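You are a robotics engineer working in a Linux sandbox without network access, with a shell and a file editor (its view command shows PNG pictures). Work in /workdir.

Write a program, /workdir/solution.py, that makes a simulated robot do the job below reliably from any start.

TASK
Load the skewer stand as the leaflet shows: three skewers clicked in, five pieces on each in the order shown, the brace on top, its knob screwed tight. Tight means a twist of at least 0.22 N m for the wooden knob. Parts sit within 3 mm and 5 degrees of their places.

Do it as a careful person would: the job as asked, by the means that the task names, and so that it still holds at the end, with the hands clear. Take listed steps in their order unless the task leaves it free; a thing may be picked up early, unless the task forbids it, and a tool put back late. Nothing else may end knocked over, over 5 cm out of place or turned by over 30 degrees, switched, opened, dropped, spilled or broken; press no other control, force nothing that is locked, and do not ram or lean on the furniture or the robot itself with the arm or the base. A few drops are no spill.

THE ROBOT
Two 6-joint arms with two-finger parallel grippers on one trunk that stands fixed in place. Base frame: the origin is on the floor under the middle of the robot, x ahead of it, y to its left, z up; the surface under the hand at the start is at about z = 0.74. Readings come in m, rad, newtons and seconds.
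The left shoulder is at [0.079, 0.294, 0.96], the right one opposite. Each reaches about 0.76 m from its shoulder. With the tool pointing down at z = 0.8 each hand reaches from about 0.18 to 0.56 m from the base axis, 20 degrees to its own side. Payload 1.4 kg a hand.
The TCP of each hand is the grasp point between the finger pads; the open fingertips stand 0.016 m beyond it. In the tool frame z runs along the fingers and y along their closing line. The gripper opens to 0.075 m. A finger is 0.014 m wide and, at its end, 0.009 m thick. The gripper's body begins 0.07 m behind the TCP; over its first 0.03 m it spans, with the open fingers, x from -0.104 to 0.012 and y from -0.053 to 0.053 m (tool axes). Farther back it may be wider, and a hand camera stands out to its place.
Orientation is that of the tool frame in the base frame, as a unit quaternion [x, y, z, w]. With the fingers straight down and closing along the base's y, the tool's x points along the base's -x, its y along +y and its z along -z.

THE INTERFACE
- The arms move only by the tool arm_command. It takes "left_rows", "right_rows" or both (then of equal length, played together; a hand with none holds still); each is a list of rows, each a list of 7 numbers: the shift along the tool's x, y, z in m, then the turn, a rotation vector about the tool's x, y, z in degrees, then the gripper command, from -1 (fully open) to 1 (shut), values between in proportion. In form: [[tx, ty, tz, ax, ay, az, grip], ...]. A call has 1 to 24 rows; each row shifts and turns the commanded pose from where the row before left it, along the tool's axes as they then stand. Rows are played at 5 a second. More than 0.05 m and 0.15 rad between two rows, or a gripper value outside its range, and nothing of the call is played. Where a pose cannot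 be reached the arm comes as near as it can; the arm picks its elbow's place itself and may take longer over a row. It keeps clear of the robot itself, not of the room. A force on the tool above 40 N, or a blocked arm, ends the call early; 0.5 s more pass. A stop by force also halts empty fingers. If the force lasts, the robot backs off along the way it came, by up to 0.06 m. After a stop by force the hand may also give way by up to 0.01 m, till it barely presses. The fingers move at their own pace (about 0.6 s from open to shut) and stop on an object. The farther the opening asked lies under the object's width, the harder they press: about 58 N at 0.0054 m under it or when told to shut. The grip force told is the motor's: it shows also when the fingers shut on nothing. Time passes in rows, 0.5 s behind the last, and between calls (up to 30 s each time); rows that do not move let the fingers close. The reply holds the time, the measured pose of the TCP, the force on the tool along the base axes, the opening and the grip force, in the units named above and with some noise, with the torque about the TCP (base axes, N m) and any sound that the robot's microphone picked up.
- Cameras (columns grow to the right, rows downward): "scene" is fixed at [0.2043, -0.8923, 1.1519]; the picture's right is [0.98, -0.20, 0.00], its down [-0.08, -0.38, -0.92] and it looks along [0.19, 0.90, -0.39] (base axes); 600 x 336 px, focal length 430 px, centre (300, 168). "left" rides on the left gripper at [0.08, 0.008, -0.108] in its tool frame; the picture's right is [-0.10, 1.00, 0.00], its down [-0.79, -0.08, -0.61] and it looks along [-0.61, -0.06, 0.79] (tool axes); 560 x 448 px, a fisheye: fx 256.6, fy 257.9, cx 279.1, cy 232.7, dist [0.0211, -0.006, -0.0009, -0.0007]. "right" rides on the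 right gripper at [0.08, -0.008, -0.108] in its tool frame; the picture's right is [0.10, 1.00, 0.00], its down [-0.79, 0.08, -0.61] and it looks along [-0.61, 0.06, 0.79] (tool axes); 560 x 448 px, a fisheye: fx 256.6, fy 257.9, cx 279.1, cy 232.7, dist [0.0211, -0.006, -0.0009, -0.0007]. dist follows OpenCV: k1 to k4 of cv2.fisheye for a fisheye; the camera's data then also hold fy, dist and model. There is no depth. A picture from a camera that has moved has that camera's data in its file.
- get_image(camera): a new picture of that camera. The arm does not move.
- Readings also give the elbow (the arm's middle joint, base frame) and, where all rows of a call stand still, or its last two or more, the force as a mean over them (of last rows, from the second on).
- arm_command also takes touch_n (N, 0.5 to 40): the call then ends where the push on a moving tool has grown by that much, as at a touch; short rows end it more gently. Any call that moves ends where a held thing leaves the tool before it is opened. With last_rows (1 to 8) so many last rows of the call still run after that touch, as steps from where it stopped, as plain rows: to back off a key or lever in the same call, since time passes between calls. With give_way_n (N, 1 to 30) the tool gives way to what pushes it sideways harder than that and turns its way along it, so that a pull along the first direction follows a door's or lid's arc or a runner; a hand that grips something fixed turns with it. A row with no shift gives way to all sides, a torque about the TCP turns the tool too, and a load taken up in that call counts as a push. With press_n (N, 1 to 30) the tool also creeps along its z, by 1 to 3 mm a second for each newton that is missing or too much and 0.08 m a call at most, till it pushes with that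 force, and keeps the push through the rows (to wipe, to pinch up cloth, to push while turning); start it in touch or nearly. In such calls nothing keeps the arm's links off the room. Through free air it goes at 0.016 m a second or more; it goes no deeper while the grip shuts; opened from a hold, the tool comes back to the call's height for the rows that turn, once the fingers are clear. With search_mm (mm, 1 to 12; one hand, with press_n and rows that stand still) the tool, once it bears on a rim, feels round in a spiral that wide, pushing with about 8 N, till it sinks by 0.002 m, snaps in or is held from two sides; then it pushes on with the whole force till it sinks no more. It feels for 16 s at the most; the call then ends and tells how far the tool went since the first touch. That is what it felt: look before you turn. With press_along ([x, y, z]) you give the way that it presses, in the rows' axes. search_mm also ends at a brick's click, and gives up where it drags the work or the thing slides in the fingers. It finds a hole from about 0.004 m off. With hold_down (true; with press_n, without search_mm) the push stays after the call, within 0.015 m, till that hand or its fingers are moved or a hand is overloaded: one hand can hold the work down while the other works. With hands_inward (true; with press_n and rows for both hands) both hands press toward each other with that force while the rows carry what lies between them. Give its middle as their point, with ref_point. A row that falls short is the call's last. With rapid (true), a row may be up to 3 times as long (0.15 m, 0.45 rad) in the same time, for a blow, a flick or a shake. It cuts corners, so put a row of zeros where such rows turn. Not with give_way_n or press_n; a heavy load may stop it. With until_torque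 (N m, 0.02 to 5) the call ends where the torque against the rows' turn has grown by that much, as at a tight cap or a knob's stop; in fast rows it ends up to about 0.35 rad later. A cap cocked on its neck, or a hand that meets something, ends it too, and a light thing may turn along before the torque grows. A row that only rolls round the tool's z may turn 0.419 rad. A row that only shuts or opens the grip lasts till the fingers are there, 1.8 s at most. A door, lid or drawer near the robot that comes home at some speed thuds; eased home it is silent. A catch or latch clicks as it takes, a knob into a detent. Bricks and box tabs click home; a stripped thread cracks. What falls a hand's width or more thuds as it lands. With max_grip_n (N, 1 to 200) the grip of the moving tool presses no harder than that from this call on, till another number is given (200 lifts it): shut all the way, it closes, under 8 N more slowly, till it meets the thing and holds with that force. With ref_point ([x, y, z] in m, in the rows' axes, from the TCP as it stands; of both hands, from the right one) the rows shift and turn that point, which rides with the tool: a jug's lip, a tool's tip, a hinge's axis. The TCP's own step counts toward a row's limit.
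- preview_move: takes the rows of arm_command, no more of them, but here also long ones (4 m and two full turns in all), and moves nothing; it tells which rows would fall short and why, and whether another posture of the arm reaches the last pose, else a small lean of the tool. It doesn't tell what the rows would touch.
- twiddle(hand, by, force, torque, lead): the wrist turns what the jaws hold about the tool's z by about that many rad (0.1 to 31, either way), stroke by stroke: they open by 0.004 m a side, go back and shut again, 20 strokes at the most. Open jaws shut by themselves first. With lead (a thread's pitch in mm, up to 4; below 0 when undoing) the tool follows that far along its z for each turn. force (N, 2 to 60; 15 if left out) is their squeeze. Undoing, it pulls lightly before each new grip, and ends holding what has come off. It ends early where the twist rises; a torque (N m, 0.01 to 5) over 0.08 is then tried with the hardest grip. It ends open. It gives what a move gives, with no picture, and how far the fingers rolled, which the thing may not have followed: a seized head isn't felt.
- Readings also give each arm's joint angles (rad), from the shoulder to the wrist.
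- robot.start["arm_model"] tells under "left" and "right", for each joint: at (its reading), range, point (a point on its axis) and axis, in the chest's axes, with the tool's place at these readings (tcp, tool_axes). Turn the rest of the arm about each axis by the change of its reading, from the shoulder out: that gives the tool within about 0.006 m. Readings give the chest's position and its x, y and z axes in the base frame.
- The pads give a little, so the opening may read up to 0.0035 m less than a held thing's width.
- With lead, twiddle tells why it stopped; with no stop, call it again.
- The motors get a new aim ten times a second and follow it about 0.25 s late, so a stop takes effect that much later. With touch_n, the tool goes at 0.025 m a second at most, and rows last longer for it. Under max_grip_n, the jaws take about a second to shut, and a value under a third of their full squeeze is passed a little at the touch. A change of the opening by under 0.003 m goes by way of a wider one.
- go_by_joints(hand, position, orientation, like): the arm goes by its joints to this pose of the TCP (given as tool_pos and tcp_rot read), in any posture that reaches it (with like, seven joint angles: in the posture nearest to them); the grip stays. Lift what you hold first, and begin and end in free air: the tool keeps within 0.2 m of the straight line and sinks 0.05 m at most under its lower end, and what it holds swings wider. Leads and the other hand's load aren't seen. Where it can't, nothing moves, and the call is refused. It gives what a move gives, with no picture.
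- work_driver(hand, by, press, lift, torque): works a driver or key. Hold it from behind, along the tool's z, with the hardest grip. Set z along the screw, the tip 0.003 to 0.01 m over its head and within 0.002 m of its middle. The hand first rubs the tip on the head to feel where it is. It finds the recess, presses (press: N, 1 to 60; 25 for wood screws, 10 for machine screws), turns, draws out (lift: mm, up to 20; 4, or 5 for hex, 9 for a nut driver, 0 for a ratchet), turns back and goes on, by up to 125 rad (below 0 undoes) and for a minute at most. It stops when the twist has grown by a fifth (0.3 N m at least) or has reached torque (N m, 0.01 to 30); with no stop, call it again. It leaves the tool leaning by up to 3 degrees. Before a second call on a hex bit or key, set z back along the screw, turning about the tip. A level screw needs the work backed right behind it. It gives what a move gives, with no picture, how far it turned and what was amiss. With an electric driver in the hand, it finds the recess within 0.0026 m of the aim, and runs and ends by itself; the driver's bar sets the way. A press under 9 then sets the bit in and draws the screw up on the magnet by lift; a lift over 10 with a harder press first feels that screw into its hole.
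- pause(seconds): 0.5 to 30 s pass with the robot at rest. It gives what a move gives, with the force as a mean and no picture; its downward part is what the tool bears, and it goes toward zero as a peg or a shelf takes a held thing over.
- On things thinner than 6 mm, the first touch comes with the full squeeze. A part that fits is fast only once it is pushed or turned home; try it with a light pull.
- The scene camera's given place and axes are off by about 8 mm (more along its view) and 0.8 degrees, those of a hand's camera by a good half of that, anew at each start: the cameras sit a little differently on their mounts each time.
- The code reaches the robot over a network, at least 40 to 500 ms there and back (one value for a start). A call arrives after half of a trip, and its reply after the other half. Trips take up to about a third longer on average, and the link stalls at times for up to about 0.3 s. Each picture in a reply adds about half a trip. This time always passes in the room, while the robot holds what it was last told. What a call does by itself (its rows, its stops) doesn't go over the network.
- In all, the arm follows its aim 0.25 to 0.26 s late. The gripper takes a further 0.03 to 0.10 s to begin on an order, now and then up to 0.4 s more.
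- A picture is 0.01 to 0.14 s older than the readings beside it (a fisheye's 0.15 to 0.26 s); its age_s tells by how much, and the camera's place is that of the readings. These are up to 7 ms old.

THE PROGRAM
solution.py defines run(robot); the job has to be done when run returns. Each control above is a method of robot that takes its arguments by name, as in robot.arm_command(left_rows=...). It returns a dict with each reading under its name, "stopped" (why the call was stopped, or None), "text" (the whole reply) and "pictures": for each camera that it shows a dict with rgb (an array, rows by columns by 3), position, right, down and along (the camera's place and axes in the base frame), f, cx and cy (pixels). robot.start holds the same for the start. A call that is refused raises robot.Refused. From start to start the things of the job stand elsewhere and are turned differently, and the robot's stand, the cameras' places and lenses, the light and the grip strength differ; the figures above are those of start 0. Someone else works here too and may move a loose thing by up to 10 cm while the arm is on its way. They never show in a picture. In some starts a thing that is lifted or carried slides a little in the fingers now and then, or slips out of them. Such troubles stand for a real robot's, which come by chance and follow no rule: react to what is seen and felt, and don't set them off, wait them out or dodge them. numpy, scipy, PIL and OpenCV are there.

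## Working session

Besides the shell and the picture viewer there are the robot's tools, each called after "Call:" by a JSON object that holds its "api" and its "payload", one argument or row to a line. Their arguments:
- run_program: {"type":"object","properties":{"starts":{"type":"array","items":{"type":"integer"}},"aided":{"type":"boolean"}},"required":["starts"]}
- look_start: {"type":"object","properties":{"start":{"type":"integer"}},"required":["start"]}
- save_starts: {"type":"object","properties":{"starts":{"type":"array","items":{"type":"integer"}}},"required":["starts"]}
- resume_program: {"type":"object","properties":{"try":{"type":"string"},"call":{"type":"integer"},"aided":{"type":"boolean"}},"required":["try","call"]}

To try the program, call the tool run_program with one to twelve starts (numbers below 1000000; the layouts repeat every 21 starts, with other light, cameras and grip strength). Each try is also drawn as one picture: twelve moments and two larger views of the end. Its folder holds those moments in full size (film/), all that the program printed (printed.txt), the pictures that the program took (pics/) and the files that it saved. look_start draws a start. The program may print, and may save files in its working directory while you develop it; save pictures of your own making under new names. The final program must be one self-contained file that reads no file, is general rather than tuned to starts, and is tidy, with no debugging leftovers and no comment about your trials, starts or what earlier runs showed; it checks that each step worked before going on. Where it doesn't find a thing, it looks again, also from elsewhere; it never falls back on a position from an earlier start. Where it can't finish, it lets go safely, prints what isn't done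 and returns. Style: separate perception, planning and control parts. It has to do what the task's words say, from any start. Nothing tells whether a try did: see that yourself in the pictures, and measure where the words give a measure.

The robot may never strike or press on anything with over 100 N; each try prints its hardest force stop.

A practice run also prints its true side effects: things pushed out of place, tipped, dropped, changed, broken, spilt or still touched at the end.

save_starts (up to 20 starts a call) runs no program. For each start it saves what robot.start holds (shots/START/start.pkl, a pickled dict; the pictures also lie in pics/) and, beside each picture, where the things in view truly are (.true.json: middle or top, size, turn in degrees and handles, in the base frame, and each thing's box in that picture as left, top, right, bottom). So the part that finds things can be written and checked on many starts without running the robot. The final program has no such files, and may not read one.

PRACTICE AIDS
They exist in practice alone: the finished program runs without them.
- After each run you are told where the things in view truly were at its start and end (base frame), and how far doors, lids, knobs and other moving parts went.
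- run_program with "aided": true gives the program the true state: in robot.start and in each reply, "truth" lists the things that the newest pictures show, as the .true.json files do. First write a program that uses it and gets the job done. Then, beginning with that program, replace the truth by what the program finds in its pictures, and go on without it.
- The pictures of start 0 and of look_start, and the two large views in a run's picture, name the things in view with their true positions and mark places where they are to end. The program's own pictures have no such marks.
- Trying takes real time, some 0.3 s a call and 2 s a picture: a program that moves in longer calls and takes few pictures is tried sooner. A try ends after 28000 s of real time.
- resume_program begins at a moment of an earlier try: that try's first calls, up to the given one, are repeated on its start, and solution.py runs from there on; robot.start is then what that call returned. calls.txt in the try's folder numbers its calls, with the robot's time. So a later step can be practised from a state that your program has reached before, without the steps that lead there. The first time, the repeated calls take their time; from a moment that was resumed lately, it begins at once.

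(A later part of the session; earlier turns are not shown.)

View /workdir/v/a.png

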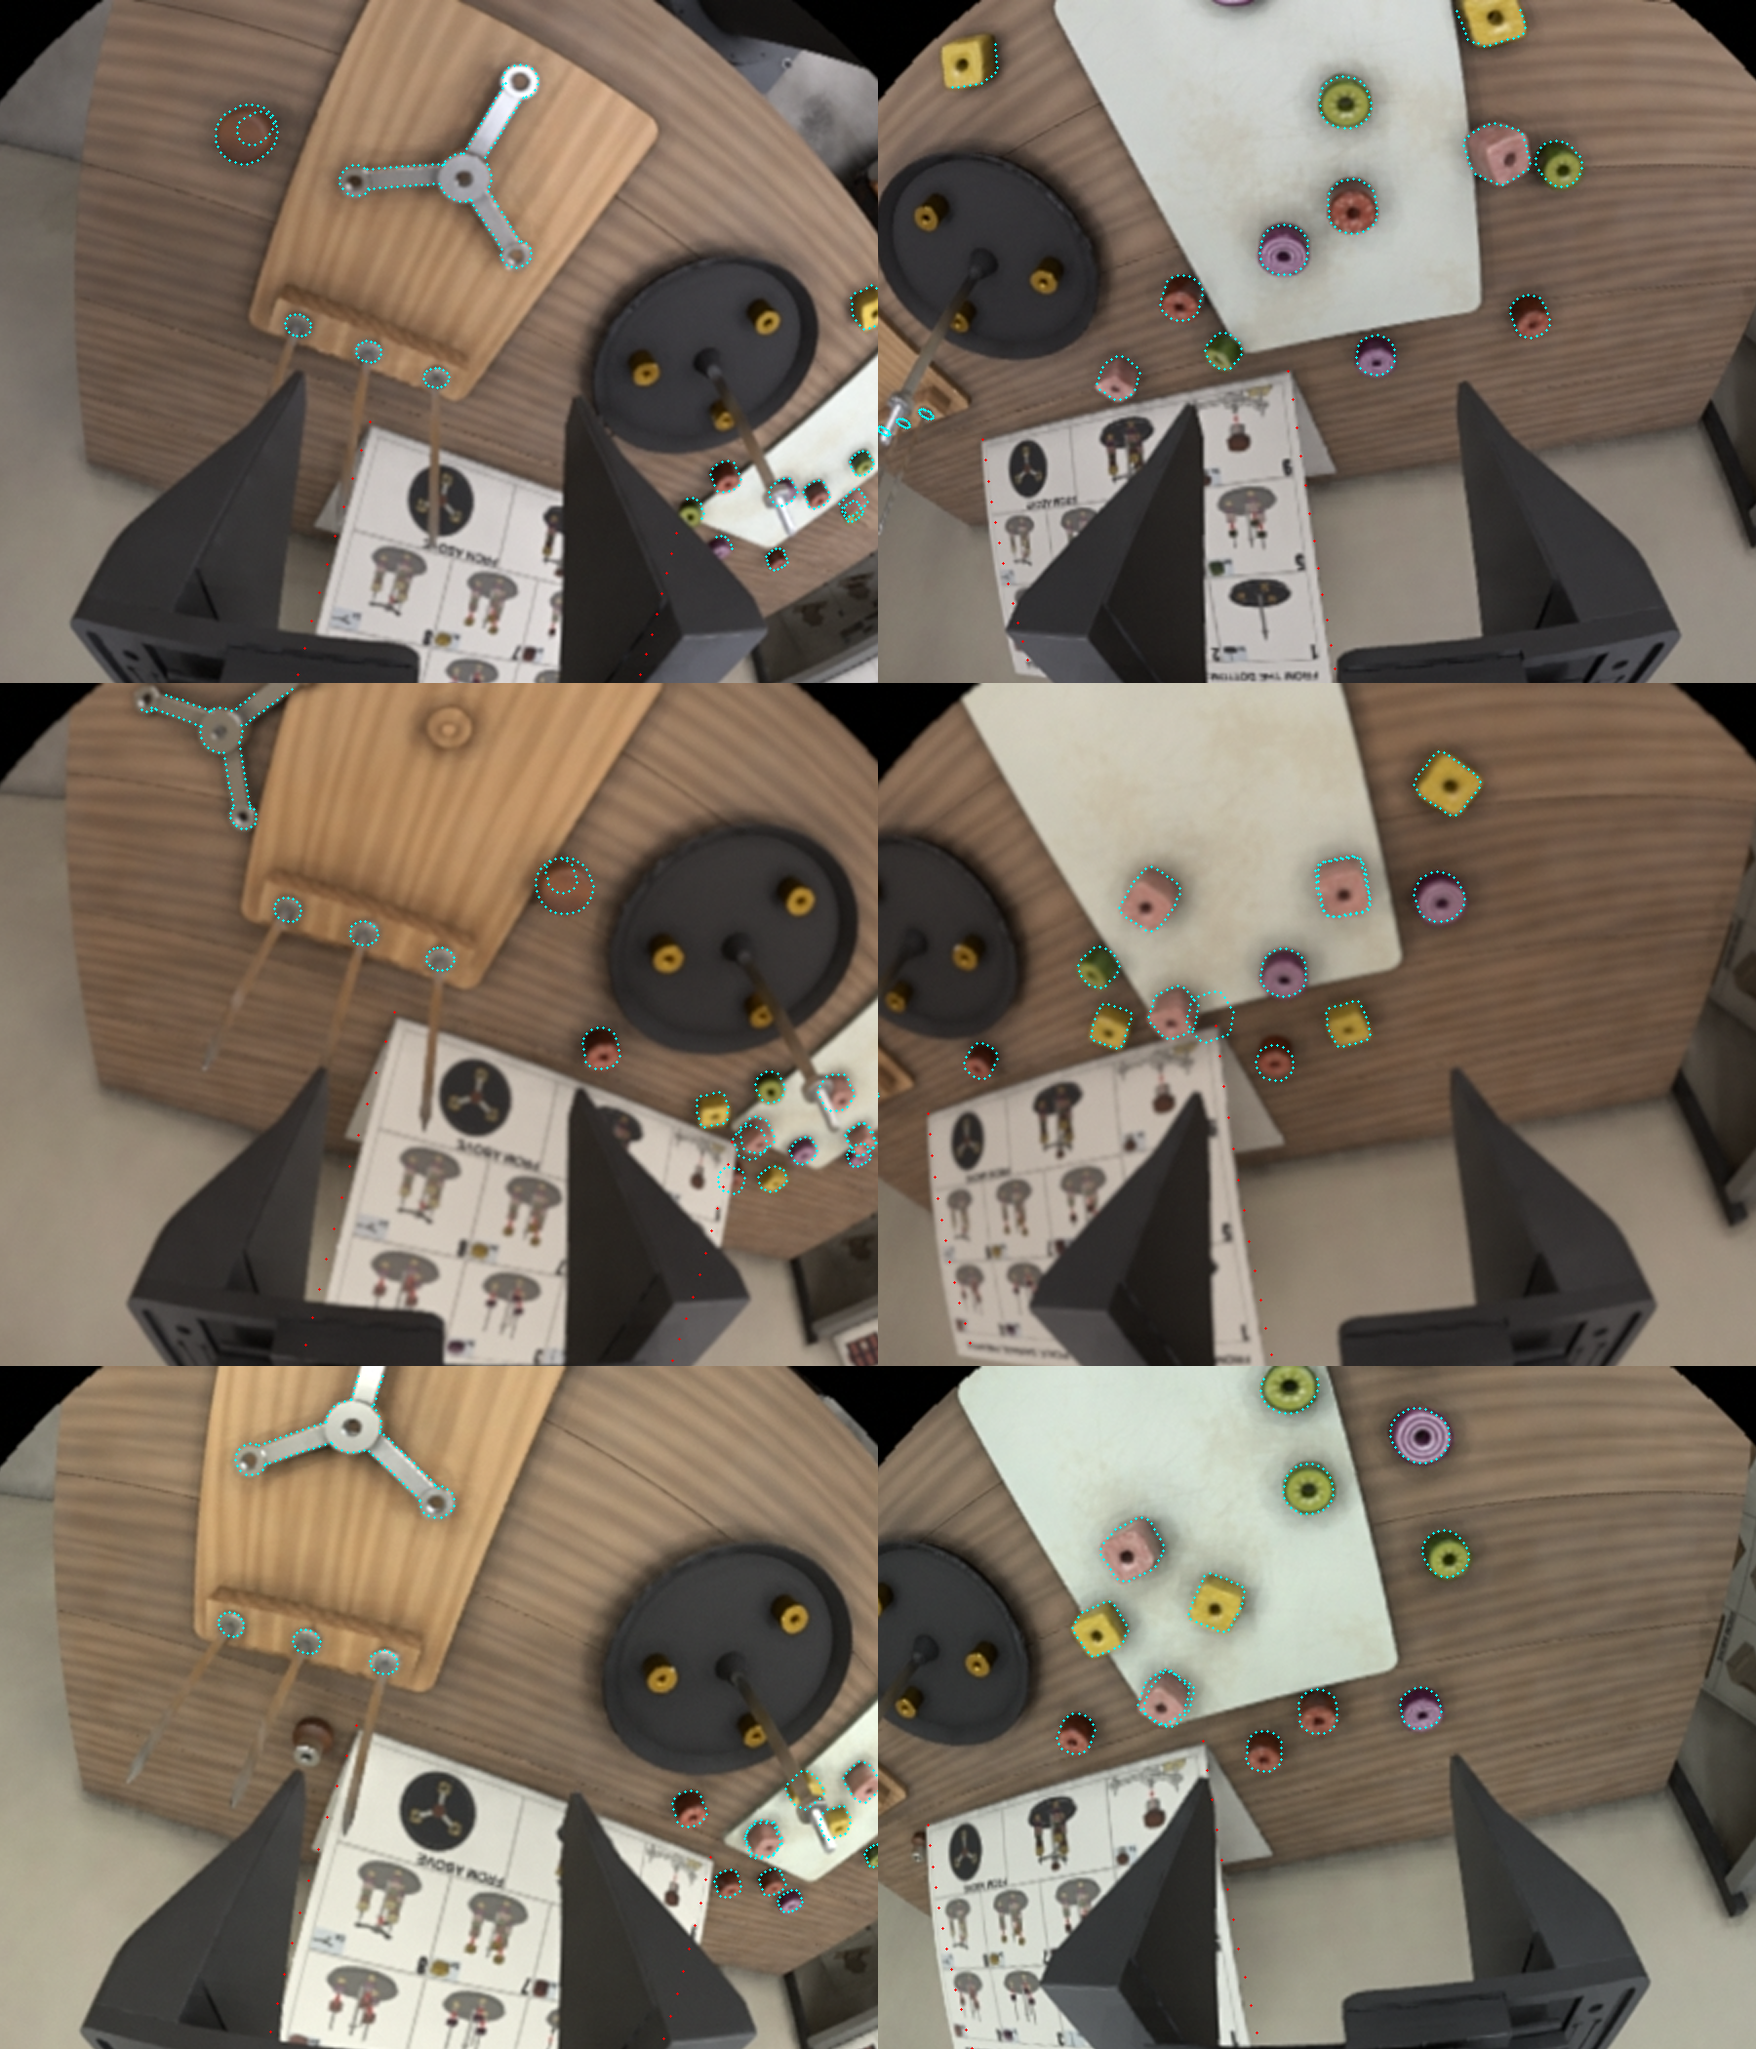

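```bash
cd /workdir/dev; ls -la; cat build.sh; cat rec.py; cat lib.py; cat u.py
```

```text
total 411984
drwxr-xr-x 3 agent agent      4096 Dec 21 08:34 .
drwxr-xr-x 9 agent agent      4096 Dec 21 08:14 ..
-rw-r--r-- 1 agent agent      2663 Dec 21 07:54 base.py
-rwxr-xr-x 1 agent agent       276 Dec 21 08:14 build.sh
-rw-r--r-- 1 agent agent 421694327 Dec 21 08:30 cal.pkl
-rw-r--r-- 1 agent agent      1445 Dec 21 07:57 cam.py
-rw-r--r-- 1 agent agent       722 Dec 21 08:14 e4.py
-rw-r--r-- 1 agent agent       943 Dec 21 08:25 e5.py
-rw-r--r-- 1 agent agent      4989 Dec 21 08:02 edge.py
-rw-r--r-- 1 agent agent      1011 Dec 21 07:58 hs.py
-rw-r--r-- 1 agent agent      2107 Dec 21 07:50 kin.py
-rw-r--r-- 1 agent agent      1643 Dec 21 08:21 lib.py
-rw-r--r-- 1 agent agent       141 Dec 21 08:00 lib0.py
-rw-r--r-- 1 agent agent      3760 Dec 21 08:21 m1_geom.py
-rw-r--r-- 1 agent agent      4732 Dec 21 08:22 m2_kin.py
-rw-r--r-- 1 agent agent     13360 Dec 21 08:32 m3_view.py
-rw-r--r-- 1 agent agent     18261 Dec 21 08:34 m4_things.py
-rw-r--r-- 1 agent agent      3514 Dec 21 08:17 m6_arm.py
drwxr-xr-x 2 agent agent      4096 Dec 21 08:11 old
-rw-r--r-- 1 agent agent      1722 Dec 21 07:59 pose5.pkl
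-rw-r--r-- 1 agent agent      1722 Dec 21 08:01 pose5b.pkl
-rw-r--r-- 1 agent agent       585 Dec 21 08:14 rec.py
-rw-r--r-- 1 agent agent       959 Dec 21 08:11 t1.py
-rw-r--r-- 1 agent agent       763 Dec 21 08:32 t10.py
-rw-r--r-- 1 agent agent       923 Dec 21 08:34 t11.py
-rw-r--r-- 1 agent agent       837 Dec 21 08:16 t2.py
-rw-r--r-- 1 agent agent       462 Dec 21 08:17 t3.py
-rw-r--r-- 1 agent agent      1020 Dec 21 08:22 t4.py
-rw-r--r-- 1 agent agent      1001 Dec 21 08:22 t5.py
-rw-r--r-- 1 agent agent       637 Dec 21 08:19 t6.py
-rw-r--r-- 1 agent agent      2453 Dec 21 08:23 t7.py
-rw-r--r-- 1 agent agent       850 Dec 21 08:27 t8.py
-rw-r--r-- 1 agent agent       835 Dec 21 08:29 t9.py
-rw-r--r-- 1 agent agent      1136 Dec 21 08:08 u.py
#!/bin/bash
# build.sh [extra dev files...]: modules (+ recorder and extras) -> solution.py
cd /workdir/dev
if [ $# -gt 0 ]; then cat m[0-9]*.py rec.py "$@" > ../solution.py; else cat m[0-9]*.py > ../solution.py; fi
python -m py_compile ../solution.py && wc -l ../solution.py

# ---- development only ----
import pickle, time
class Rec:
    def __init__(s, robot):
        s._r=robot; s.start=robot.start; s.Refused=robot.Refused; s.log=[('start',{},robot.start)]; s.tag=''; s.n=0
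    def __getattr__(s,n):
        f=getattr(s._r,n)
        def g(**k):
            s.n+=1
            r=f(**k); s.log.append((n,dict(k,tag=s.tag),r)); return r
        return g
    def save(s): pickle.dump(s.log,open('log.pkl','wb'))
np.set_printoptions(suppress=True,precision=4,linewidth=200)
def run(robot):
    robot=Rec(robot)
    try: main(robot)
    finally: robot.save()
import glob as _g
for _f in sorted(_g.glob('/workdir/dev/m[0-9]*.py')): exec(compile(open(_f).read(),_f,'exec'))
from u import *
import time
np.set_printoptions(suppress=True,precision=3,linewidth=200)
def setup(log):
    st=log[0][2];K={s:Kinematics(st['arm_model'][s],np.array(st['chest position'])) for s in ('left','right')};M={}
    for s in K:
        M[s]=Pose(st[s+'_tool_pos'],Rotation.from_quat(st[s+'_tcp_rot']).as_matrix()).inverse()@camera_pose(st['pictures'][s])
    return K,M
def mkview(p,K,M):
    s=p['side'];q=np.array(p['state'][s+'_joint angles'])[K[s].joints]
    v=View(p,K[s],q,M[s],p['state'][s+'_finger_gap']);v.side=s;v.tag=p.get('tag');v.truth=p.get('truth');return v
def draw(view, items, crop=None, k=2):
    im = cv2.resize(view.image.astype(np.uint8), None, fx=k, fy=k, interpolation=cv2.INTER_CUBIC)
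    for uv, col in items:
        for u in np.atleast_2d(uv):
            if np.all(np.abs(u)<5000): cv2.circle(im, (int((u[0] + .5) * k), int((u[1] + .5) * k)), 1 if k>1 else 0, col, -1)
    if crop is not None:
        x, y, r = [int(c * k) for c in crop]; im = cv2.getRectSubPix(im, (2 * r, 2 * r), (x, y))
    else: im=im[:350*k]
    return im
def overlay(v,pose,parts,reach=2):
    P,e,n,ok=trace(v,pose,parts,reach)
    return [(v.project(pose.points(P)),(0,255,255)),(e[ok],(255,0,0))]
def calibrated(log,n=99):
    K,M=setup(log);P=pics(log)
    for sd in K:
        V=[mkview(p,K,M) for p in P[:n] if p['side']==sd and p['state'][sd+'_finger_gap']>0.07]
        if V: M[sd]=fit_mount(V[:6])
    V=[mkview(p,K,M) for p in P[:n]]
    res=calibrate(V)
    return K,M,res,V+[mkview(p,K,M) for p in P[n:]]
import pickle,glob,cv2,numpy as np
def load(n,s=""):
    d=glob.glob('/workdir/runs/%03d_*%s'%(n,'start%s'%s if s!='' else ''))[0]
    return pickle.load(open(d+'/log.pkl','rb'))
def pics(log):
    out=[];st=dict(log[0][2])
    for n,k,r in log[1:]:
        if n=='get_image':
            p=dict(r['pictures'][k['camera']]);p['tag']=k.get('tag');p['side']=k['camera'];p['state']=dict(st);p['truth']=r.get('truth');out.append(p)
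        elif 'clock' in r: st.update(r)
    return out
def sheet(ims,name,cols=3,labels=None,scale=1):
    ims=[np.ascontiguousarray(i[...,::-1]) for i in ims]
    if scale!=1: ims=[cv2.resize(i,None,fx=scale,fy=scale,interpolation=cv2.INTER_CUBIC if scale>1 else cv2.INTER_AREA) for i in ims]
    H=max(i.shape[0] for i in ims);W=max(i.shape[1] for i in ims)
    ims=[cv2.copyMakeBorder(i,0,H-i.shape[0],0,W-i.shape[1],0) for i in ims]
    if labels:
        for i,l in zip(ims,labels): cv2.putText(i,str(l),(3,16),0,0.55,(0,255,255),1,cv2.LINE_AA)
    while len(ims)%cols: ims.append(ims[0]*0)
    cv2.imwrite(f'/workdir/v/{name}.png',np.vstack([np.hstack(ims[i:i+cols]) for i in range(0,len(ims),cols)]))
```

```bash
cd /workdir/dev; cat m1_geom.py m2_kin.py m6_arm.py
```

```text
"""Loads the skewer stand: three skewers, five pieces on each, the brace and its knob.

Parts of this file: geometry, arm kinematics, perception, planning, control, and the job itself.
Lengths are in metres, angles in radians unless a name says otherwise.
"""
import collections
import itertools

import cv2
import numpy as np
from scipy.optimize import least_squares
from scipy.spatial.transform import Rotation

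# ======================================================================================
# Geometry
# ======================================================================================

MM = 0.001
DEG = np.pi / 180
UP = np.array([0.0, 0.0, 1.0])


def norm(v):
    return np.linalg.norm(v, axis=-1)


def unit(v):
    return v / (norm(v)[..., None] + 1e-12)


def ramp(x, lo, hi):
    """0 at lo, 1 at hi, flat beyond."""
    return np.clip((x - lo) / (hi - lo), 0, 1)


def wrap(angle, period=2 * np.pi):
    return (angle + period / 2) % period - period / 2


def heading(angle):
    return np.stack([np.cos(angle), np.sin(angle), np.zeros_like(angle, float)], -1)


def bearing(v):
    return np.arctan2(v[..., 1], v[..., 0])


def angle_between(a, b):
    return np.arccos(np.clip(np.sum(unit(a) * unit(b), -1), -1, 1))


def turn(vector):
    """Rotation matrices of rotation vectors."""
    vector = np.array(vector, float)
    return cv2.Rodrigues(vector)[0] if vector.ndim == 1 else Rotation.from_rotvec(vector).as_matrix()


def turn_vector(R):
    return Rotation.from_matrix(R).as_rotvec()


def turn_onto(a, b):
    """The smallest rotation that takes direction a to direction b."""
    return turn(unit(np.cross(a, b)) * angle_between(a, b))


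def about(axis, angle):
    """Rotation matrices about the x, y or z axis (0, 1, 2) for an array of angles."""
    i, j = (axis + 1) % 3, (axis + 2) % 3
    R = np.zeros(np.shape(angle) + (3, 3))
    R[..., axis, axis] = 1
    R[..., i, i] = R[..., j, j] = np.cos(angle)
    R[..., j, i] = np.sin(angle)
    R[..., i, j] = -R[..., j, i]
    return R


def apply(R, v):
    return (R @ np.asarray(v, float)[..., None])[..., 0]


def nearest_rotation(M):
    U, _, V = np.linalg.svd(np.asarray(M, float))
    return U @ V


def leaning(azimuth, tilt):
    """Tool axes with a level closing line, the fingers pointing down and by tilt toward azimuth."""
    return about(2, azimuth) @ about(1, -np.asarray(tilt)) @ np.diag([-1.0, 1.0, -1.0])


class Pose:
    """A place p and axes R; both may carry leading array dimensions."""

    def __init__(self, p, R=None):
        self.p = np.array(p, float)
        self.R = np.eye(3) if R is None else np.array(R, float)

    def __matmul__(self, other):
        return Pose(self.p + apply(self.R, other.p), self.R @ other.R)

    def __getitem__(self, index):
        return Pose(self.p[index], self.R[index])

    def inverse(self):
        Rt = np.swapaxes(self.R, -1, -2)
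        return Pose(-apply(Rt, self.p), Rt)

    def points(self, local):
        return np.asarray(local) @ np.swapaxes(self.R, -1, -2) + self.p[..., None, :]

    def point(self, local):
        return self.p + apply(self.R, local)

    def shifted(self, shift):
        return Pose(self.p + shift, self.R)

    def nudged(self, x):
        """Shifted by x[:3] and turned in place by the rotation vector x[3:6]."""
        return Pose(self.p + x[..., :3], turn(x[..., 3:6]) @ self.R)

    def toward(self, other, fractions):
        """Poses on the straight way to other."""
        f = np.asarray(fractions)[:, None]
        return self.nudged(f * np.r_[other.p - self.p, turn_vector(other.R @ self.R.T)])

    @property
    def axis(self):
        return self.R[..., 2]


def stack(poses):
    return Pose([pose.p for pose in poses], [pose.R for pose in poses])


# ======================================================================================
# Arm kinematics
# ======================================================================================

class Kinematics:
    """Closed-form kinematics of one arm, with a model of how its true pose differs from its readings."""

    JOINT_AXES = (2, 1, 1, 1, 0, 2)
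    SQUARE = np.array([0, 0, np.pi / 2, np.pi / 2, np.pi / 2, 0])
    ERROR_SPREAD = np.r_[np.array([1.5, 1.5, 1.5, 2.5, 2.5, 4.0, 0.3, 0.3, 0.8]) * DEG, [10 * MM] * 3]

    def __init__(self, model, chest):
        self.joints = [i for i, axis in enumerate(model["axis"]) if any(axis)]
        at, limits, points, axes = (np.array(model[k], float)[self.joints]
                                    for k in ("at", "range", "point", "axis"))
        self.low, self.high = limits.T
        self.start = Pose(model["tcp"] + chest, nearest_rotation(np.transpose(model["tool_axes"])))
        carried, hinge, self.sign = Pose(np.zeros(3)), [], np.ones(6)
        for i in range(6):
            hinge.append(carried.point(points[i] + chest))
            self.sign[i] = np.sign(apply(carried.R, axes[i])[self.JOINT_AXES[i]])
            R = turn(unit(axes[i]) * (self.SQUARE[i] - at[i]))
            carried = carried @ Pose((np.eye(3) - R) @ (points[i] + chest), R)
        tool = carried @ self.start
        wrist = np.array([hinge[5][0], hinge[5][1], hinge[4][2]])
        self.base = hinge[0]
        self.links = np.diff([*hinge[:4], wrist], axis=0) * [1, 0, 1]
        self.flange = Pose(tool.p - wrist, tool.R)
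        self.error = np.zeros(len(self.ERROR_SPREAD))

    def _plane(self, q):
        """Joint turns, and shoulder, elbow, forearm's end and wrist in the arm's upright plane."""
        t = (q - self.SQUARE) * self.sign
        pitch = np.concatenate([0 * t[..., :1], np.cumsum(t[..., 1:4], -1)], -1)
        return t, pitch[..., 3], np.cumsum(apply(about(1, pitch), self.links), -2)

    def forward(self, q):
        t, pitch, corners = self._plane(q)
        swing = about(2, t[..., 0])
        R = swing @ about(1, pitch) @ about(0, t[..., 4]) @ about(2, t[..., 5])
        return Pose(self.base + apply(swing, corners[..., 3, :]), R) @ self.flange

    def inverse(self, tool):
        """Joint angles for tool poses, and how far inside its limits each posture is (below 0: out of reach)."""
        wrist = tool @ self.flange.inverse()
        swing = bearing(wrist.p - self.base)
        M = about(2, -swing) @ wrist.R
        pitch = np.arctan2(M[..., 0, 2], M[..., 2, 2])
        side = -np.arcsin(np.clip(M[..., 1, 2], -1, 1))
        roll = np.arctan2(M[..., 1, 0], M[..., 1, 1])
        d = apply(about(2, -swing), wrist.p - self.base) - self.links[0] - apply(about(1, pitch), self.links[3])
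        upper, fore, span = norm(self.links[1]), norm(self.links[2]), norm(d)
        bend = np.arccos(np.clip((span ** 2 - upper ** 2 - fore ** 2) / (2 * upper * fore), -1, 1))
        rest = np.arctan2(self.links[1:3, 0], self.links[1:3, 2])
        shoulder = (np.arctan2(d[..., 0], d[..., 2]) - rest[0]
                    - np.arctan2(fore * np.sin(bend), upper + fore * np.cos(bend)))
        elbow = bend - rest[1] + rest[0]
        t = np.stack([swing, shoulder, elbow, pitch - shoulder - elbow, side, roll], -1)
        q = self.SQUARE + wrap(t) * self.sign
        room = np.minimum(q - self.low, self.high - q).min(-1)
        return q, np.minimum(room, 8 * (upper + fore - span))

    def play(self, q, error=None):
        """True joint angles minus readings: fixed offsets, and sag under the arm's own weight."""
        error = self.error if error is None else error
        _, pitch, corners = self._plane(q)
        out = corners[..., 0]
        hand = out[..., 3] - 0.08 * np.sin(pitch)
        centres = np.stack([(out[..., 0] + out[..., 1]) / 2, (out[..., 1] + out[..., 2]) / 2, hand], -1)
        weights = np.triu([[14.0, 10.0, 15.0]] * 3)
        torque = ((centres[..., None, :] - out[..., :3, None]) * weights).sum(-1) - [7.0, 5.5, 0.8]
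        sag = np.zeros(np.shape(q))
        sag[..., 1:4] = torque * error[6:9] * self.sign[1:4]
        return error[:6] + sag

    def true_pose(self, q, error=None):
        error = self.error if error is None else error
        return self.forward(q + self.play(q, error)).shifted(error[9:])

    def readings_for(self, tool):
        """The readings at which the tool truly has the given poses, and the room left to the limits."""
        q, room = self.inverse(tool.shifted(-self.error[9:]))
        q = q - self.play(q - self.play(q))
        return q, np.minimum(np.minimum(room + 0.05, self.inverse(self.forward(q))[1]),
                             np.where(room < 0, room, np.inf))


# ======================================================================================
# Control
# ======================================================================================

class Arm:
    """Drives one arm along joint paths, making up for the friction in its joints."""

    DEAD_BAND = np.array([5, 11, 11, 7, 7, 6]) * 1e-3
    WIDEST = 0.075

    def __init__(self, robot, side, readings):
        self.robot, self.side, self.readings = robot, side, readings
        self.kin = Kinematics(readings["arm_model"][side], np.array(readings["chest position"], float))
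        self.lead, self.doubt = np.zeros(6), 0.1
        self.opening = self.WIDEST

    def read(self, name):
        return np.array(self.readings[f"{self.side}_{name}"], float)

    @property
    def q(self):
        return self.read("joint angles")[self.kin.joints]

    @property
    def gap(self):
        return float(self.read("finger_gap"))

    def call(self, control, **arguments):
        reply = getattr(self.robot, control)(**arguments)
        self.readings.update(reply)
        return reply

    def send(self, steps, **options):
        """Plays steps (shift and turn in the tool's axes) with the present opening."""
        grip = float(np.clip(1 - 2 * self.opening / self.WIDEST, -1, 1))
        rows = [[*map(float, step[:3]), *map(float, step[3:] / DEG), grip] for step in np.atleast_2d(steps)]
        return self.call("arm_command", **{self.side + "_rows": rows}, **options)

    def jaws(self, opening, **options):
        self.opening = opening
        return self.send(np.zeros(6), **options)

    def paced(self, path, stride):
        """The path cut into rows of at most stride, with a gentle start and end."""
        path = np.vstack([self.q, path])
        dense = np.vstack([np.linspace(a, b, 8, endpoint=False) for a, b in zip(path, path[1:])] + [path[-1]])
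        tool = self.kin.forward(dense)
        swing = norm(turn_vector(np.swapaxes(tool.R[:-1], 1, 2) @ tool.R[1:]))
        cost = np.r_[0, np.cumsum(np.maximum(norm(np.diff(tool.p, axis=0)) / stride, swing / 0.12) + 1e-9)]
        count = int(np.ceil(cost[-1] + 1.2)) if cost[-1] > 0.3 else 1
        pace = np.ones(count)
        pace[0], pace[-1] = 0.5, 0.3
        at = np.cumsum(pace) / pace.sum() * cost[-1]
        return np.stack([np.interp(at, cost, joint) for joint in dense.T], 1)

    def follow(self, path, stride=0.04, **options):
        """Takes the joint readings along path; returns why it was stopped, or None."""
        goals = self.paced(path, stride)
        for part in np.array_split(goals, -(-len(goals) // 23)):
            before = self.q
            aims, at, lead = [before + self.lead], before, self.lead
            for goal in part:
                moving = abs(goal - at) > 1e-3
                lead = np.where(moving, 0.9 * self.DEAD_BAND * np.sign(goal - at), lead)
                at = np.where(moving, goal, at)
                aims.append(at + lead)
            aimed = self.kin.forward(np.array(aims + aims[-1:]))
            steps = aimed[:-1].inverse() @ aimed[1:]
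            stopped = self.send(np.hstack([steps.p, turn_vector(steps.R)]), **options)["stopped"]
            if stopped:
                self.lead, self.doubt = np.zeros(6), 0.7
                return stopped
            self.lead = aims[-1] - self.q
            if norm(self.q - before) > 0.1:
                self.lead += self.doubt * (lead - self.lead)
                self.doubt = max(0.1, self.doubt / 2)
        return None
```

```bash
cd /workdir/dev; cat m3_view.py
```

```text
# ======================================================================================
# Perception: pictures, outlines and model fitting
# ======================================================================================

FINGER_OUTLINE = np.array([[-31.1, 0.7, -13.4], [-17.9, -0.3, 1.0], [-5.7, -0.7, 12.3], [-4.1, -0.7, 14.0],
                           [4.8, -0.5, 14.0], [6.3, 1.5, 15.6], [5.3, 5.4, -1.3], [5.7, 7.0, -11.6],
                           [5.2, 16.6, -33.7]]) * MM
FINGER_ROOT = np.array([[-75, 0, -52], [5, 0, -45], [5, 28, -55]]) * MM


def sample(image, uv):
    flat = np.asarray(uv, np.float32).reshape(-1, 2)
    pad = -len(flat) % 256
    grid = np.pad(flat, ((0, pad), (0, 0))).reshape(-1, 256, 2)
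    values = cv2.remap(image, grid, None, cv2.INTER_LINEAR).reshape((-1,) + image.shape[2:])
    return values[:len(flat)].reshape(np.shape(uv)[:-1] + image.shape[2:])


def camera_pose(picture):
    axes = np.transpose([picture["right"], picture["down"], picture["along"]])
    return Pose(picture["position"], nearest_rotation(axes))


class View:
    """One fisheye picture of a hand camera: its optics, its pose and its colour classes."""

    def __init__(self, picture, kin, q, mount, gap):
        self.image = np.asarray(picture["rgb"], np.float32)
        self.focal = np.array([picture["f"], picture["fy"]])
        self.centre = np.array([picture["cx"], picture["cy"]])
        self.bend = np.r_[picture["dist"][::-1], 1.0]
        self.kin, self.q, self.mount, self.gap = kin, q, mount, gap
        self.pose = kin.true_pose(q) @ mount
        grey = self.image[385:445, 230:330].mean((0, 1))
        level = np.log(cv2.GaussianBlur(self.image, (0, 0), 0.7) + 3) - np.log(grey + 3)
        red, yellow = level[..., 0] - level[..., 1], level[..., 1] - level[..., 2] - 0.02
        self.hue, self.chroma, self.light = np.arctan2(yellow, red) / DEG, np.hypot(red, yellow), level.mean(2)
        self.classes = {}
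        self.free = self._past_the_gripper()

    def _past_the_gripper(self):
        free = np.zeros(self.light.shape, np.uint8)
        cv2.circle(free, tuple(int(c) for c in self.centre), 270, 1, -1)
        free[:3], free[338:] = 0, 0
        for side in (-1, 1):
            finger = (np.vstack([FINGER_OUTLINE, FINGER_ROOT]) + [0, self.gap / 2, 0]) * [1, side, 1]
            hull = cv2.convexHull(self.pixels(self.mount.inverse().points(finger)).round().astype(np.int32))
            cv2.fillPoly(free, [hull], 0)
            cv2.polylines(free, [hull], True, 0, 3)
        return free.astype(np.float32)

    @property
    def tool(self):
        return self.pose @ self.mount.inverse()

    def pixels(self, local):
        off_axis = norm(local[..., :2]) + 1e-12
        angle = np.arctan2(off_axis, local[..., 2])
        radius = angle * np.polyval(self.bend, angle ** 2)
        return local[..., :2] * (radius / off_axis)[..., None] * self.focal + self.centre

    def project(self, points):
        return self.pixels((np.asarray(points) - self.pose.p) @ self.pose.R)

    def rays(self, uv):
        flat = (np.asarray(uv, float) - self.centre) / self.focal
        angle = radius = norm(flat) + 1e-12
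        for _ in range(5):
            angle = radius / np.polyval(self.bend, angle ** 2)
        local = np.concatenate([flat * (np.sin(angle) / radius)[..., None], np.cos(angle)[..., None]], -1)
        return local @ self.pose.R.T

    def on_level(self, uv, height):
        """Where the rays through uv meet the level plane at height."""
        rays, eye = self.rays(uv), self.pose.p
        return eye + rays * ((height - eye[2]) / np.minimum(rays[..., 2], -0.02))[..., None]

    def sees(self, points):
        return sample(self.free, self.project(points)) > 0.99

    def at(self, name, points):
        return sample(self.colour(name), self.project(points))

    def colour(self, name):
        """How much each pixel looks like the named material, from 0 to 1."""
        if name not in self.classes:
            self.classes[name] = MATERIALS[name](self).astype(np.float32)
        return self.classes[name]

    def tinted(self, hues, chromas):
        return ramp(self.hue, *hues[:2]) * ramp(self.hue, *hues[:1:-1]) * ramp(self.chroma, *chromas)

    def blobs(self, name, least=12):
        """The pixels of each patch of a material."""
        mask = (self.colour(name) * self.free > 0.5).astype(np.uint8)
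        count, labels, stats, _ = cv2.connectedComponentsWithStats(mask, connectivity=4)
        return [np.argwhere(labels[y:y + h, x:x + w] == i)[:, ::-1] + [x, y]
                for i, (x, y, w, h, area) in enumerate(stats) if i and area >= least]


MATERIALS = {
    "onion": lambda v: v.tinted((-80, -60, -8, 4), (0.10, 0.2)),
    "pork": lambda v: v.tinted((-5, 5, 28, 38), (0.12, 0.22)) * ramp(v.chroma, 0.56, 0.44),
    "sausage": lambda v: v.tinted((-5, 5, 30, 40), (0.28, 0.42)),
    "pickle": lambda v: v.tinted((78, 86, 115, 130), (0.22, 0.42)),
    "pineapple": lambda v: v.tinted((60, 68, 84, 90), (0.3, 0.55)),
    "brass": lambda v: v.tinted((50, 62, 86, 95), (0.3, 0.7)),
    "dark": lambda v: ramp(v.chroma, 0.24, 0.12) * ramp(v.light, 0.55, 0.3),
    "steel": lambda v: ramp(v.chroma, 0.25, 0.13) * ramp(v.light, -0.1, 0.2),
    "white": lambda v: ramp(v.chroma, 0.24, 0.16) * ramp(v.light, 0.6, 0.9),
    "wood": lambda v: v.tinted((40, 47, 62, 70), (0.1, 0.2)) * ramp(v.chroma * np.sin(v.hue * DEG), 0.22, 0.3),
    "knob": lambda v: v.tinted((22, 28, 42, 47), (0.3, 0.4)),
    "shade": lambda v: -v.light,
}


def lathe(*profile, corners=36):
    """Points on a body of revolution given as (radius, height) pairs in mm."""
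    circle = heading(np.arange(corners) * 2 * np.pi / corners)
    return np.vstack([radius * circle + height * UP for radius, height in profile]) * MM


def slab(length, width, corner, *profile):
    """Points on a box with rounded corners; profile gives (inset, height) pairs, all in mm."""
    angles = (np.arange(4)[:, None] + np.linspace(0, 1, 7)).ravel() * np.pi / 2
    centres = np.repeat([[1, 1, 0], [-1, 1, 0], [-1, -1, 0], [1, -1, 0]], 7, 0) * [length / 2 - corner,
                                                                                width / 2 - corner, 0]
    return np.vstack([centres + (corner - inset) * heading(angles) + height * UP for inset, height in profile]) * MM


# A convex part of a thing. Only its outline above floor counts; with no material, any edge will do.
Part = collections.namedtuple("Part", "material body floor", defaults=[-1.0])


def silhouette(view, pose, body, spacing=3.0):
    """Evenly spaced points of a convex body on its outline, their pixels and outward normals."""
    eye = pose.inverse() @ view.pose
    sight = body - eye.p
    along = unit(sight.mean(0))
    across = unit(np.cross(along, eye.R[:, 1]))
    flat = sight @ np.stack([across, np.cross(along, across)], 1) / np.maximum(sight @ along, 1e-3)[:, None]
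    first = body[cv2.convexHull((flat * 1000).astype(np.float32), returnPoints=False)[:, 0]]
    loop = np.vstack([first, first[:1]])
    into_camera = eye.inverse()
    run = np.r_[0, np.cumsum(norm(np.diff(view.pixels(into_camera.points(loop)), axis=0)) + 1e-9)]
    at = np.linspace(0, run[-1], int(np.clip(run[-1] / spacing, 16, 140)), endpoint=False) + 1e-3
    points, ahead = (np.stack([np.interp(s, run, c) for c in loop.T], 1) for s in (at, at + 0.01))
    uv = view.pixels(into_camera.points(points))
    normal = unit((view.pixels(into_camera.points(ahead)) - uv)[:, ::-1] * [1, -1])
    return points, uv, normal * np.sign(np.sum(normal * (uv - uv.mean(0))))


def find_edges(view, material, uv, normal, reach):
    """Where the material ends along each normal, to a fraction of a pixel, and whether it does."""
    steps = np.arange(-reach - 3, reach + 3.01, 0.5)
    line = uv[:, None] + normal[:, None] * steps[:, None]
    k = np.arange(6, len(steps) - 6)
    if material:
        total = np.cumsum(np.pad(sample(view.colour(material), line), ((0, 0), (1, 0))), 1)
        drop = (total[:, k] - total[:, k - 6] - total[:, k + 7] + total[:, k + 1]) / 6
    else:
        level = np.log(sample(view.image, line) + 20)
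        drop = np.tanh(2.5 * norm(level[:, k - 2] - level[:, k + 2]))
    best = np.argmax(drop - 0.25 * (steps[k] / reach) ** 2, 1)
    found, offset = drop[np.arange(len(uv)), best] > 0.3, steps[k][best]
    for _ in range(2):
        across = offset[:, None] + np.arange(-3, 3.01, 0.5)
        rgb = sample(view.image, uv[:, None] + normal[:, None] * across[..., None])
        inner, outer = rgb[:, :3].mean(1), rgb[:, -3:].mean(1)
        contrast = np.sum((inner - outer) ** 2, 1) + 1e-6
        share = np.einsum("nsc,nc->ns", rgb[:, 2:-2] - outer[:, None], inner - outer) / contrast[:, None]
        offset = offset + np.clip(np.clip(share, 0, 1).sum(1) * 0.5 - 2.25, -1, 1) * (contrast > 100)
    return uv + normal * offset[:, None], found


def trace(view, pose, parts, reach):
    """Matches a thing's outline to the picture: its points, their edges, normals and which were found."""
    outlines = [silhouette(view, pose, part.body) for part in parts]
    matches = []
    for part, (points, uv, normal) in zip(parts, outlines):
        shown = (sample(view.free, uv + 1.5 * normal) > 0.99) & (points[:, 2] > part.floor)
        for other, (_, rim, _) in zip(parts, outlines):
            if other.material == part.material and other is not part:
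                rim = rim.astype(np.float32)
                shown &= [cv2.pointPolygonTest(rim, tuple(map(float, p)), False) < 0 for p in uv + 2 * normal]
        edge, found = find_edges(view, part.material, uv, normal, reach)
        matches.append((points[shown], edge[shown], normal[shown], found[shown]))
    return [np.concatenate(column) for column in zip(*matches)]


def descend(misses, x, reach, edges):
    """Robust Gauss-Newton steps on x, whose prior is the unit normal; the first misses are in pixels."""
    for softness in (reach, reach / 2, reach / 4):
        miss = misses(x)
        slope = np.stack([misses(x + step) - miss for step in np.eye(len(x)) * 1e-4], 1) * 1e4
        weight = np.ones(len(miss))
        weight[:edges] = 1 / (1 + (miss[:edges] / softness) ** 2) / max(0.6, reach / 3) ** 2
        information = slope.T @ (slope * weight[:, None]) + np.eye(len(x))
        x = x - np.linalg.solve(information, slope.T @ (weight * miss) + x)
    return x, information


class Fit:
    """The parameters x of place(x) that lay a thing's outline on its edges in the views.

    spread is how far x is expected to lie from zero. support counts the outline points that lie on
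    edges, agreement is their share of those in sight, and doubt the standard deviation of x.
    """

    def __init__(self, views, parts, place, spread, reaches=(5, 3, 2)):
        spread = np.asarray(spread, float)
        scaled = np.zeros(len(spread))
        for reach in reaches:
            matches = [trace(view, place(scaled * spread), parts, reach) for view in views]
            found = np.concatenate([match[3] for match in matches])

            def misses(y):
                pose = place(y * spread)
                return np.concatenate([np.sum((view.project(pose.points(points)) - edge) * normal, 1)
                                       for view, (points, edge, normal, _) in zip(views, matches)])[found]

            scaled, information = descend(misses, scaled, reach, found.sum())
        self.x, self.pose = scaled * spread, place(scaled * spread)
        self.support = float(np.sum(np.exp(-(misses(scaled) / 1.2) ** 2)))
        self.agreement = self.support / max(len(found), 12)
        self.doubt = np.sqrt(np.diag(np.linalg.inv(information))) * spread


def fit_pose(views, parts, pose, spread, reaches=(5, 3, 2)):
    """Fits a thing near pose; spread is (level shift, height, tilt, turn about the vertical)."""
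    return Fit(views, parts, pose.nudged, np.array(spread)[[0, 0, 1, 2, 2, 3]], reaches)


def fit_mount(views):
    """Where the camera truly sits on the hand, from the outline of the open fingers."""
    counts = [5, 6, 4, 1, 1, 5, 4, 7]
    rim = np.array([(a + (b - a) * (i + 0.5) / n, b - a)
                    for a, b, n in zip(FINGER_OUTLINE, FINGER_OUTLINE[1:], counts) for i in range(n)])
    view, mirror = views[0], np.array([1, -1, 1])
    points = rim[:, 0] + [0, view.gap / 2, 0]
    points = view.mount.inverse().points(np.vstack([points, points * mirror]))
    ahead = points + 0.01 * np.vstack([rim[:, 1], -rim[:, 1] * mirror]) @ view.mount.R
    normal = unit((view.pixels(ahead) - view.pixels(points))[:, ::-1] * [1, -1])
    shifts = np.mgrid[-12:13, -12:13, -21:22:3].reshape(3, -1).T * MM
    uv = view.pixels(points - shifts[:, None])
    score = sum(np.clip(sample(v.light, uv + 1.5 * normal) - sample(v.light, uv - 1.5 * normal), -0.1, 0.3).mean(1)
                for v in views)
    shift = shifts[score.argmax()]
    for reach in (3, 2):
        edges = [find_edges(v, "shade", view.pixels(points - shift), normal, reach) for v in views]
        shift = least_squares(lambda s: np.concatenate([np.sum((view.pixels(points - s) - edge) * normal, 1)[found]
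                                                        for edge, found in edges]),
                              shift, loss="cauchy", f_scale=0.5, x_scale=MM).x
    return Pose(view.mount.point(shift), view.mount.R)
```

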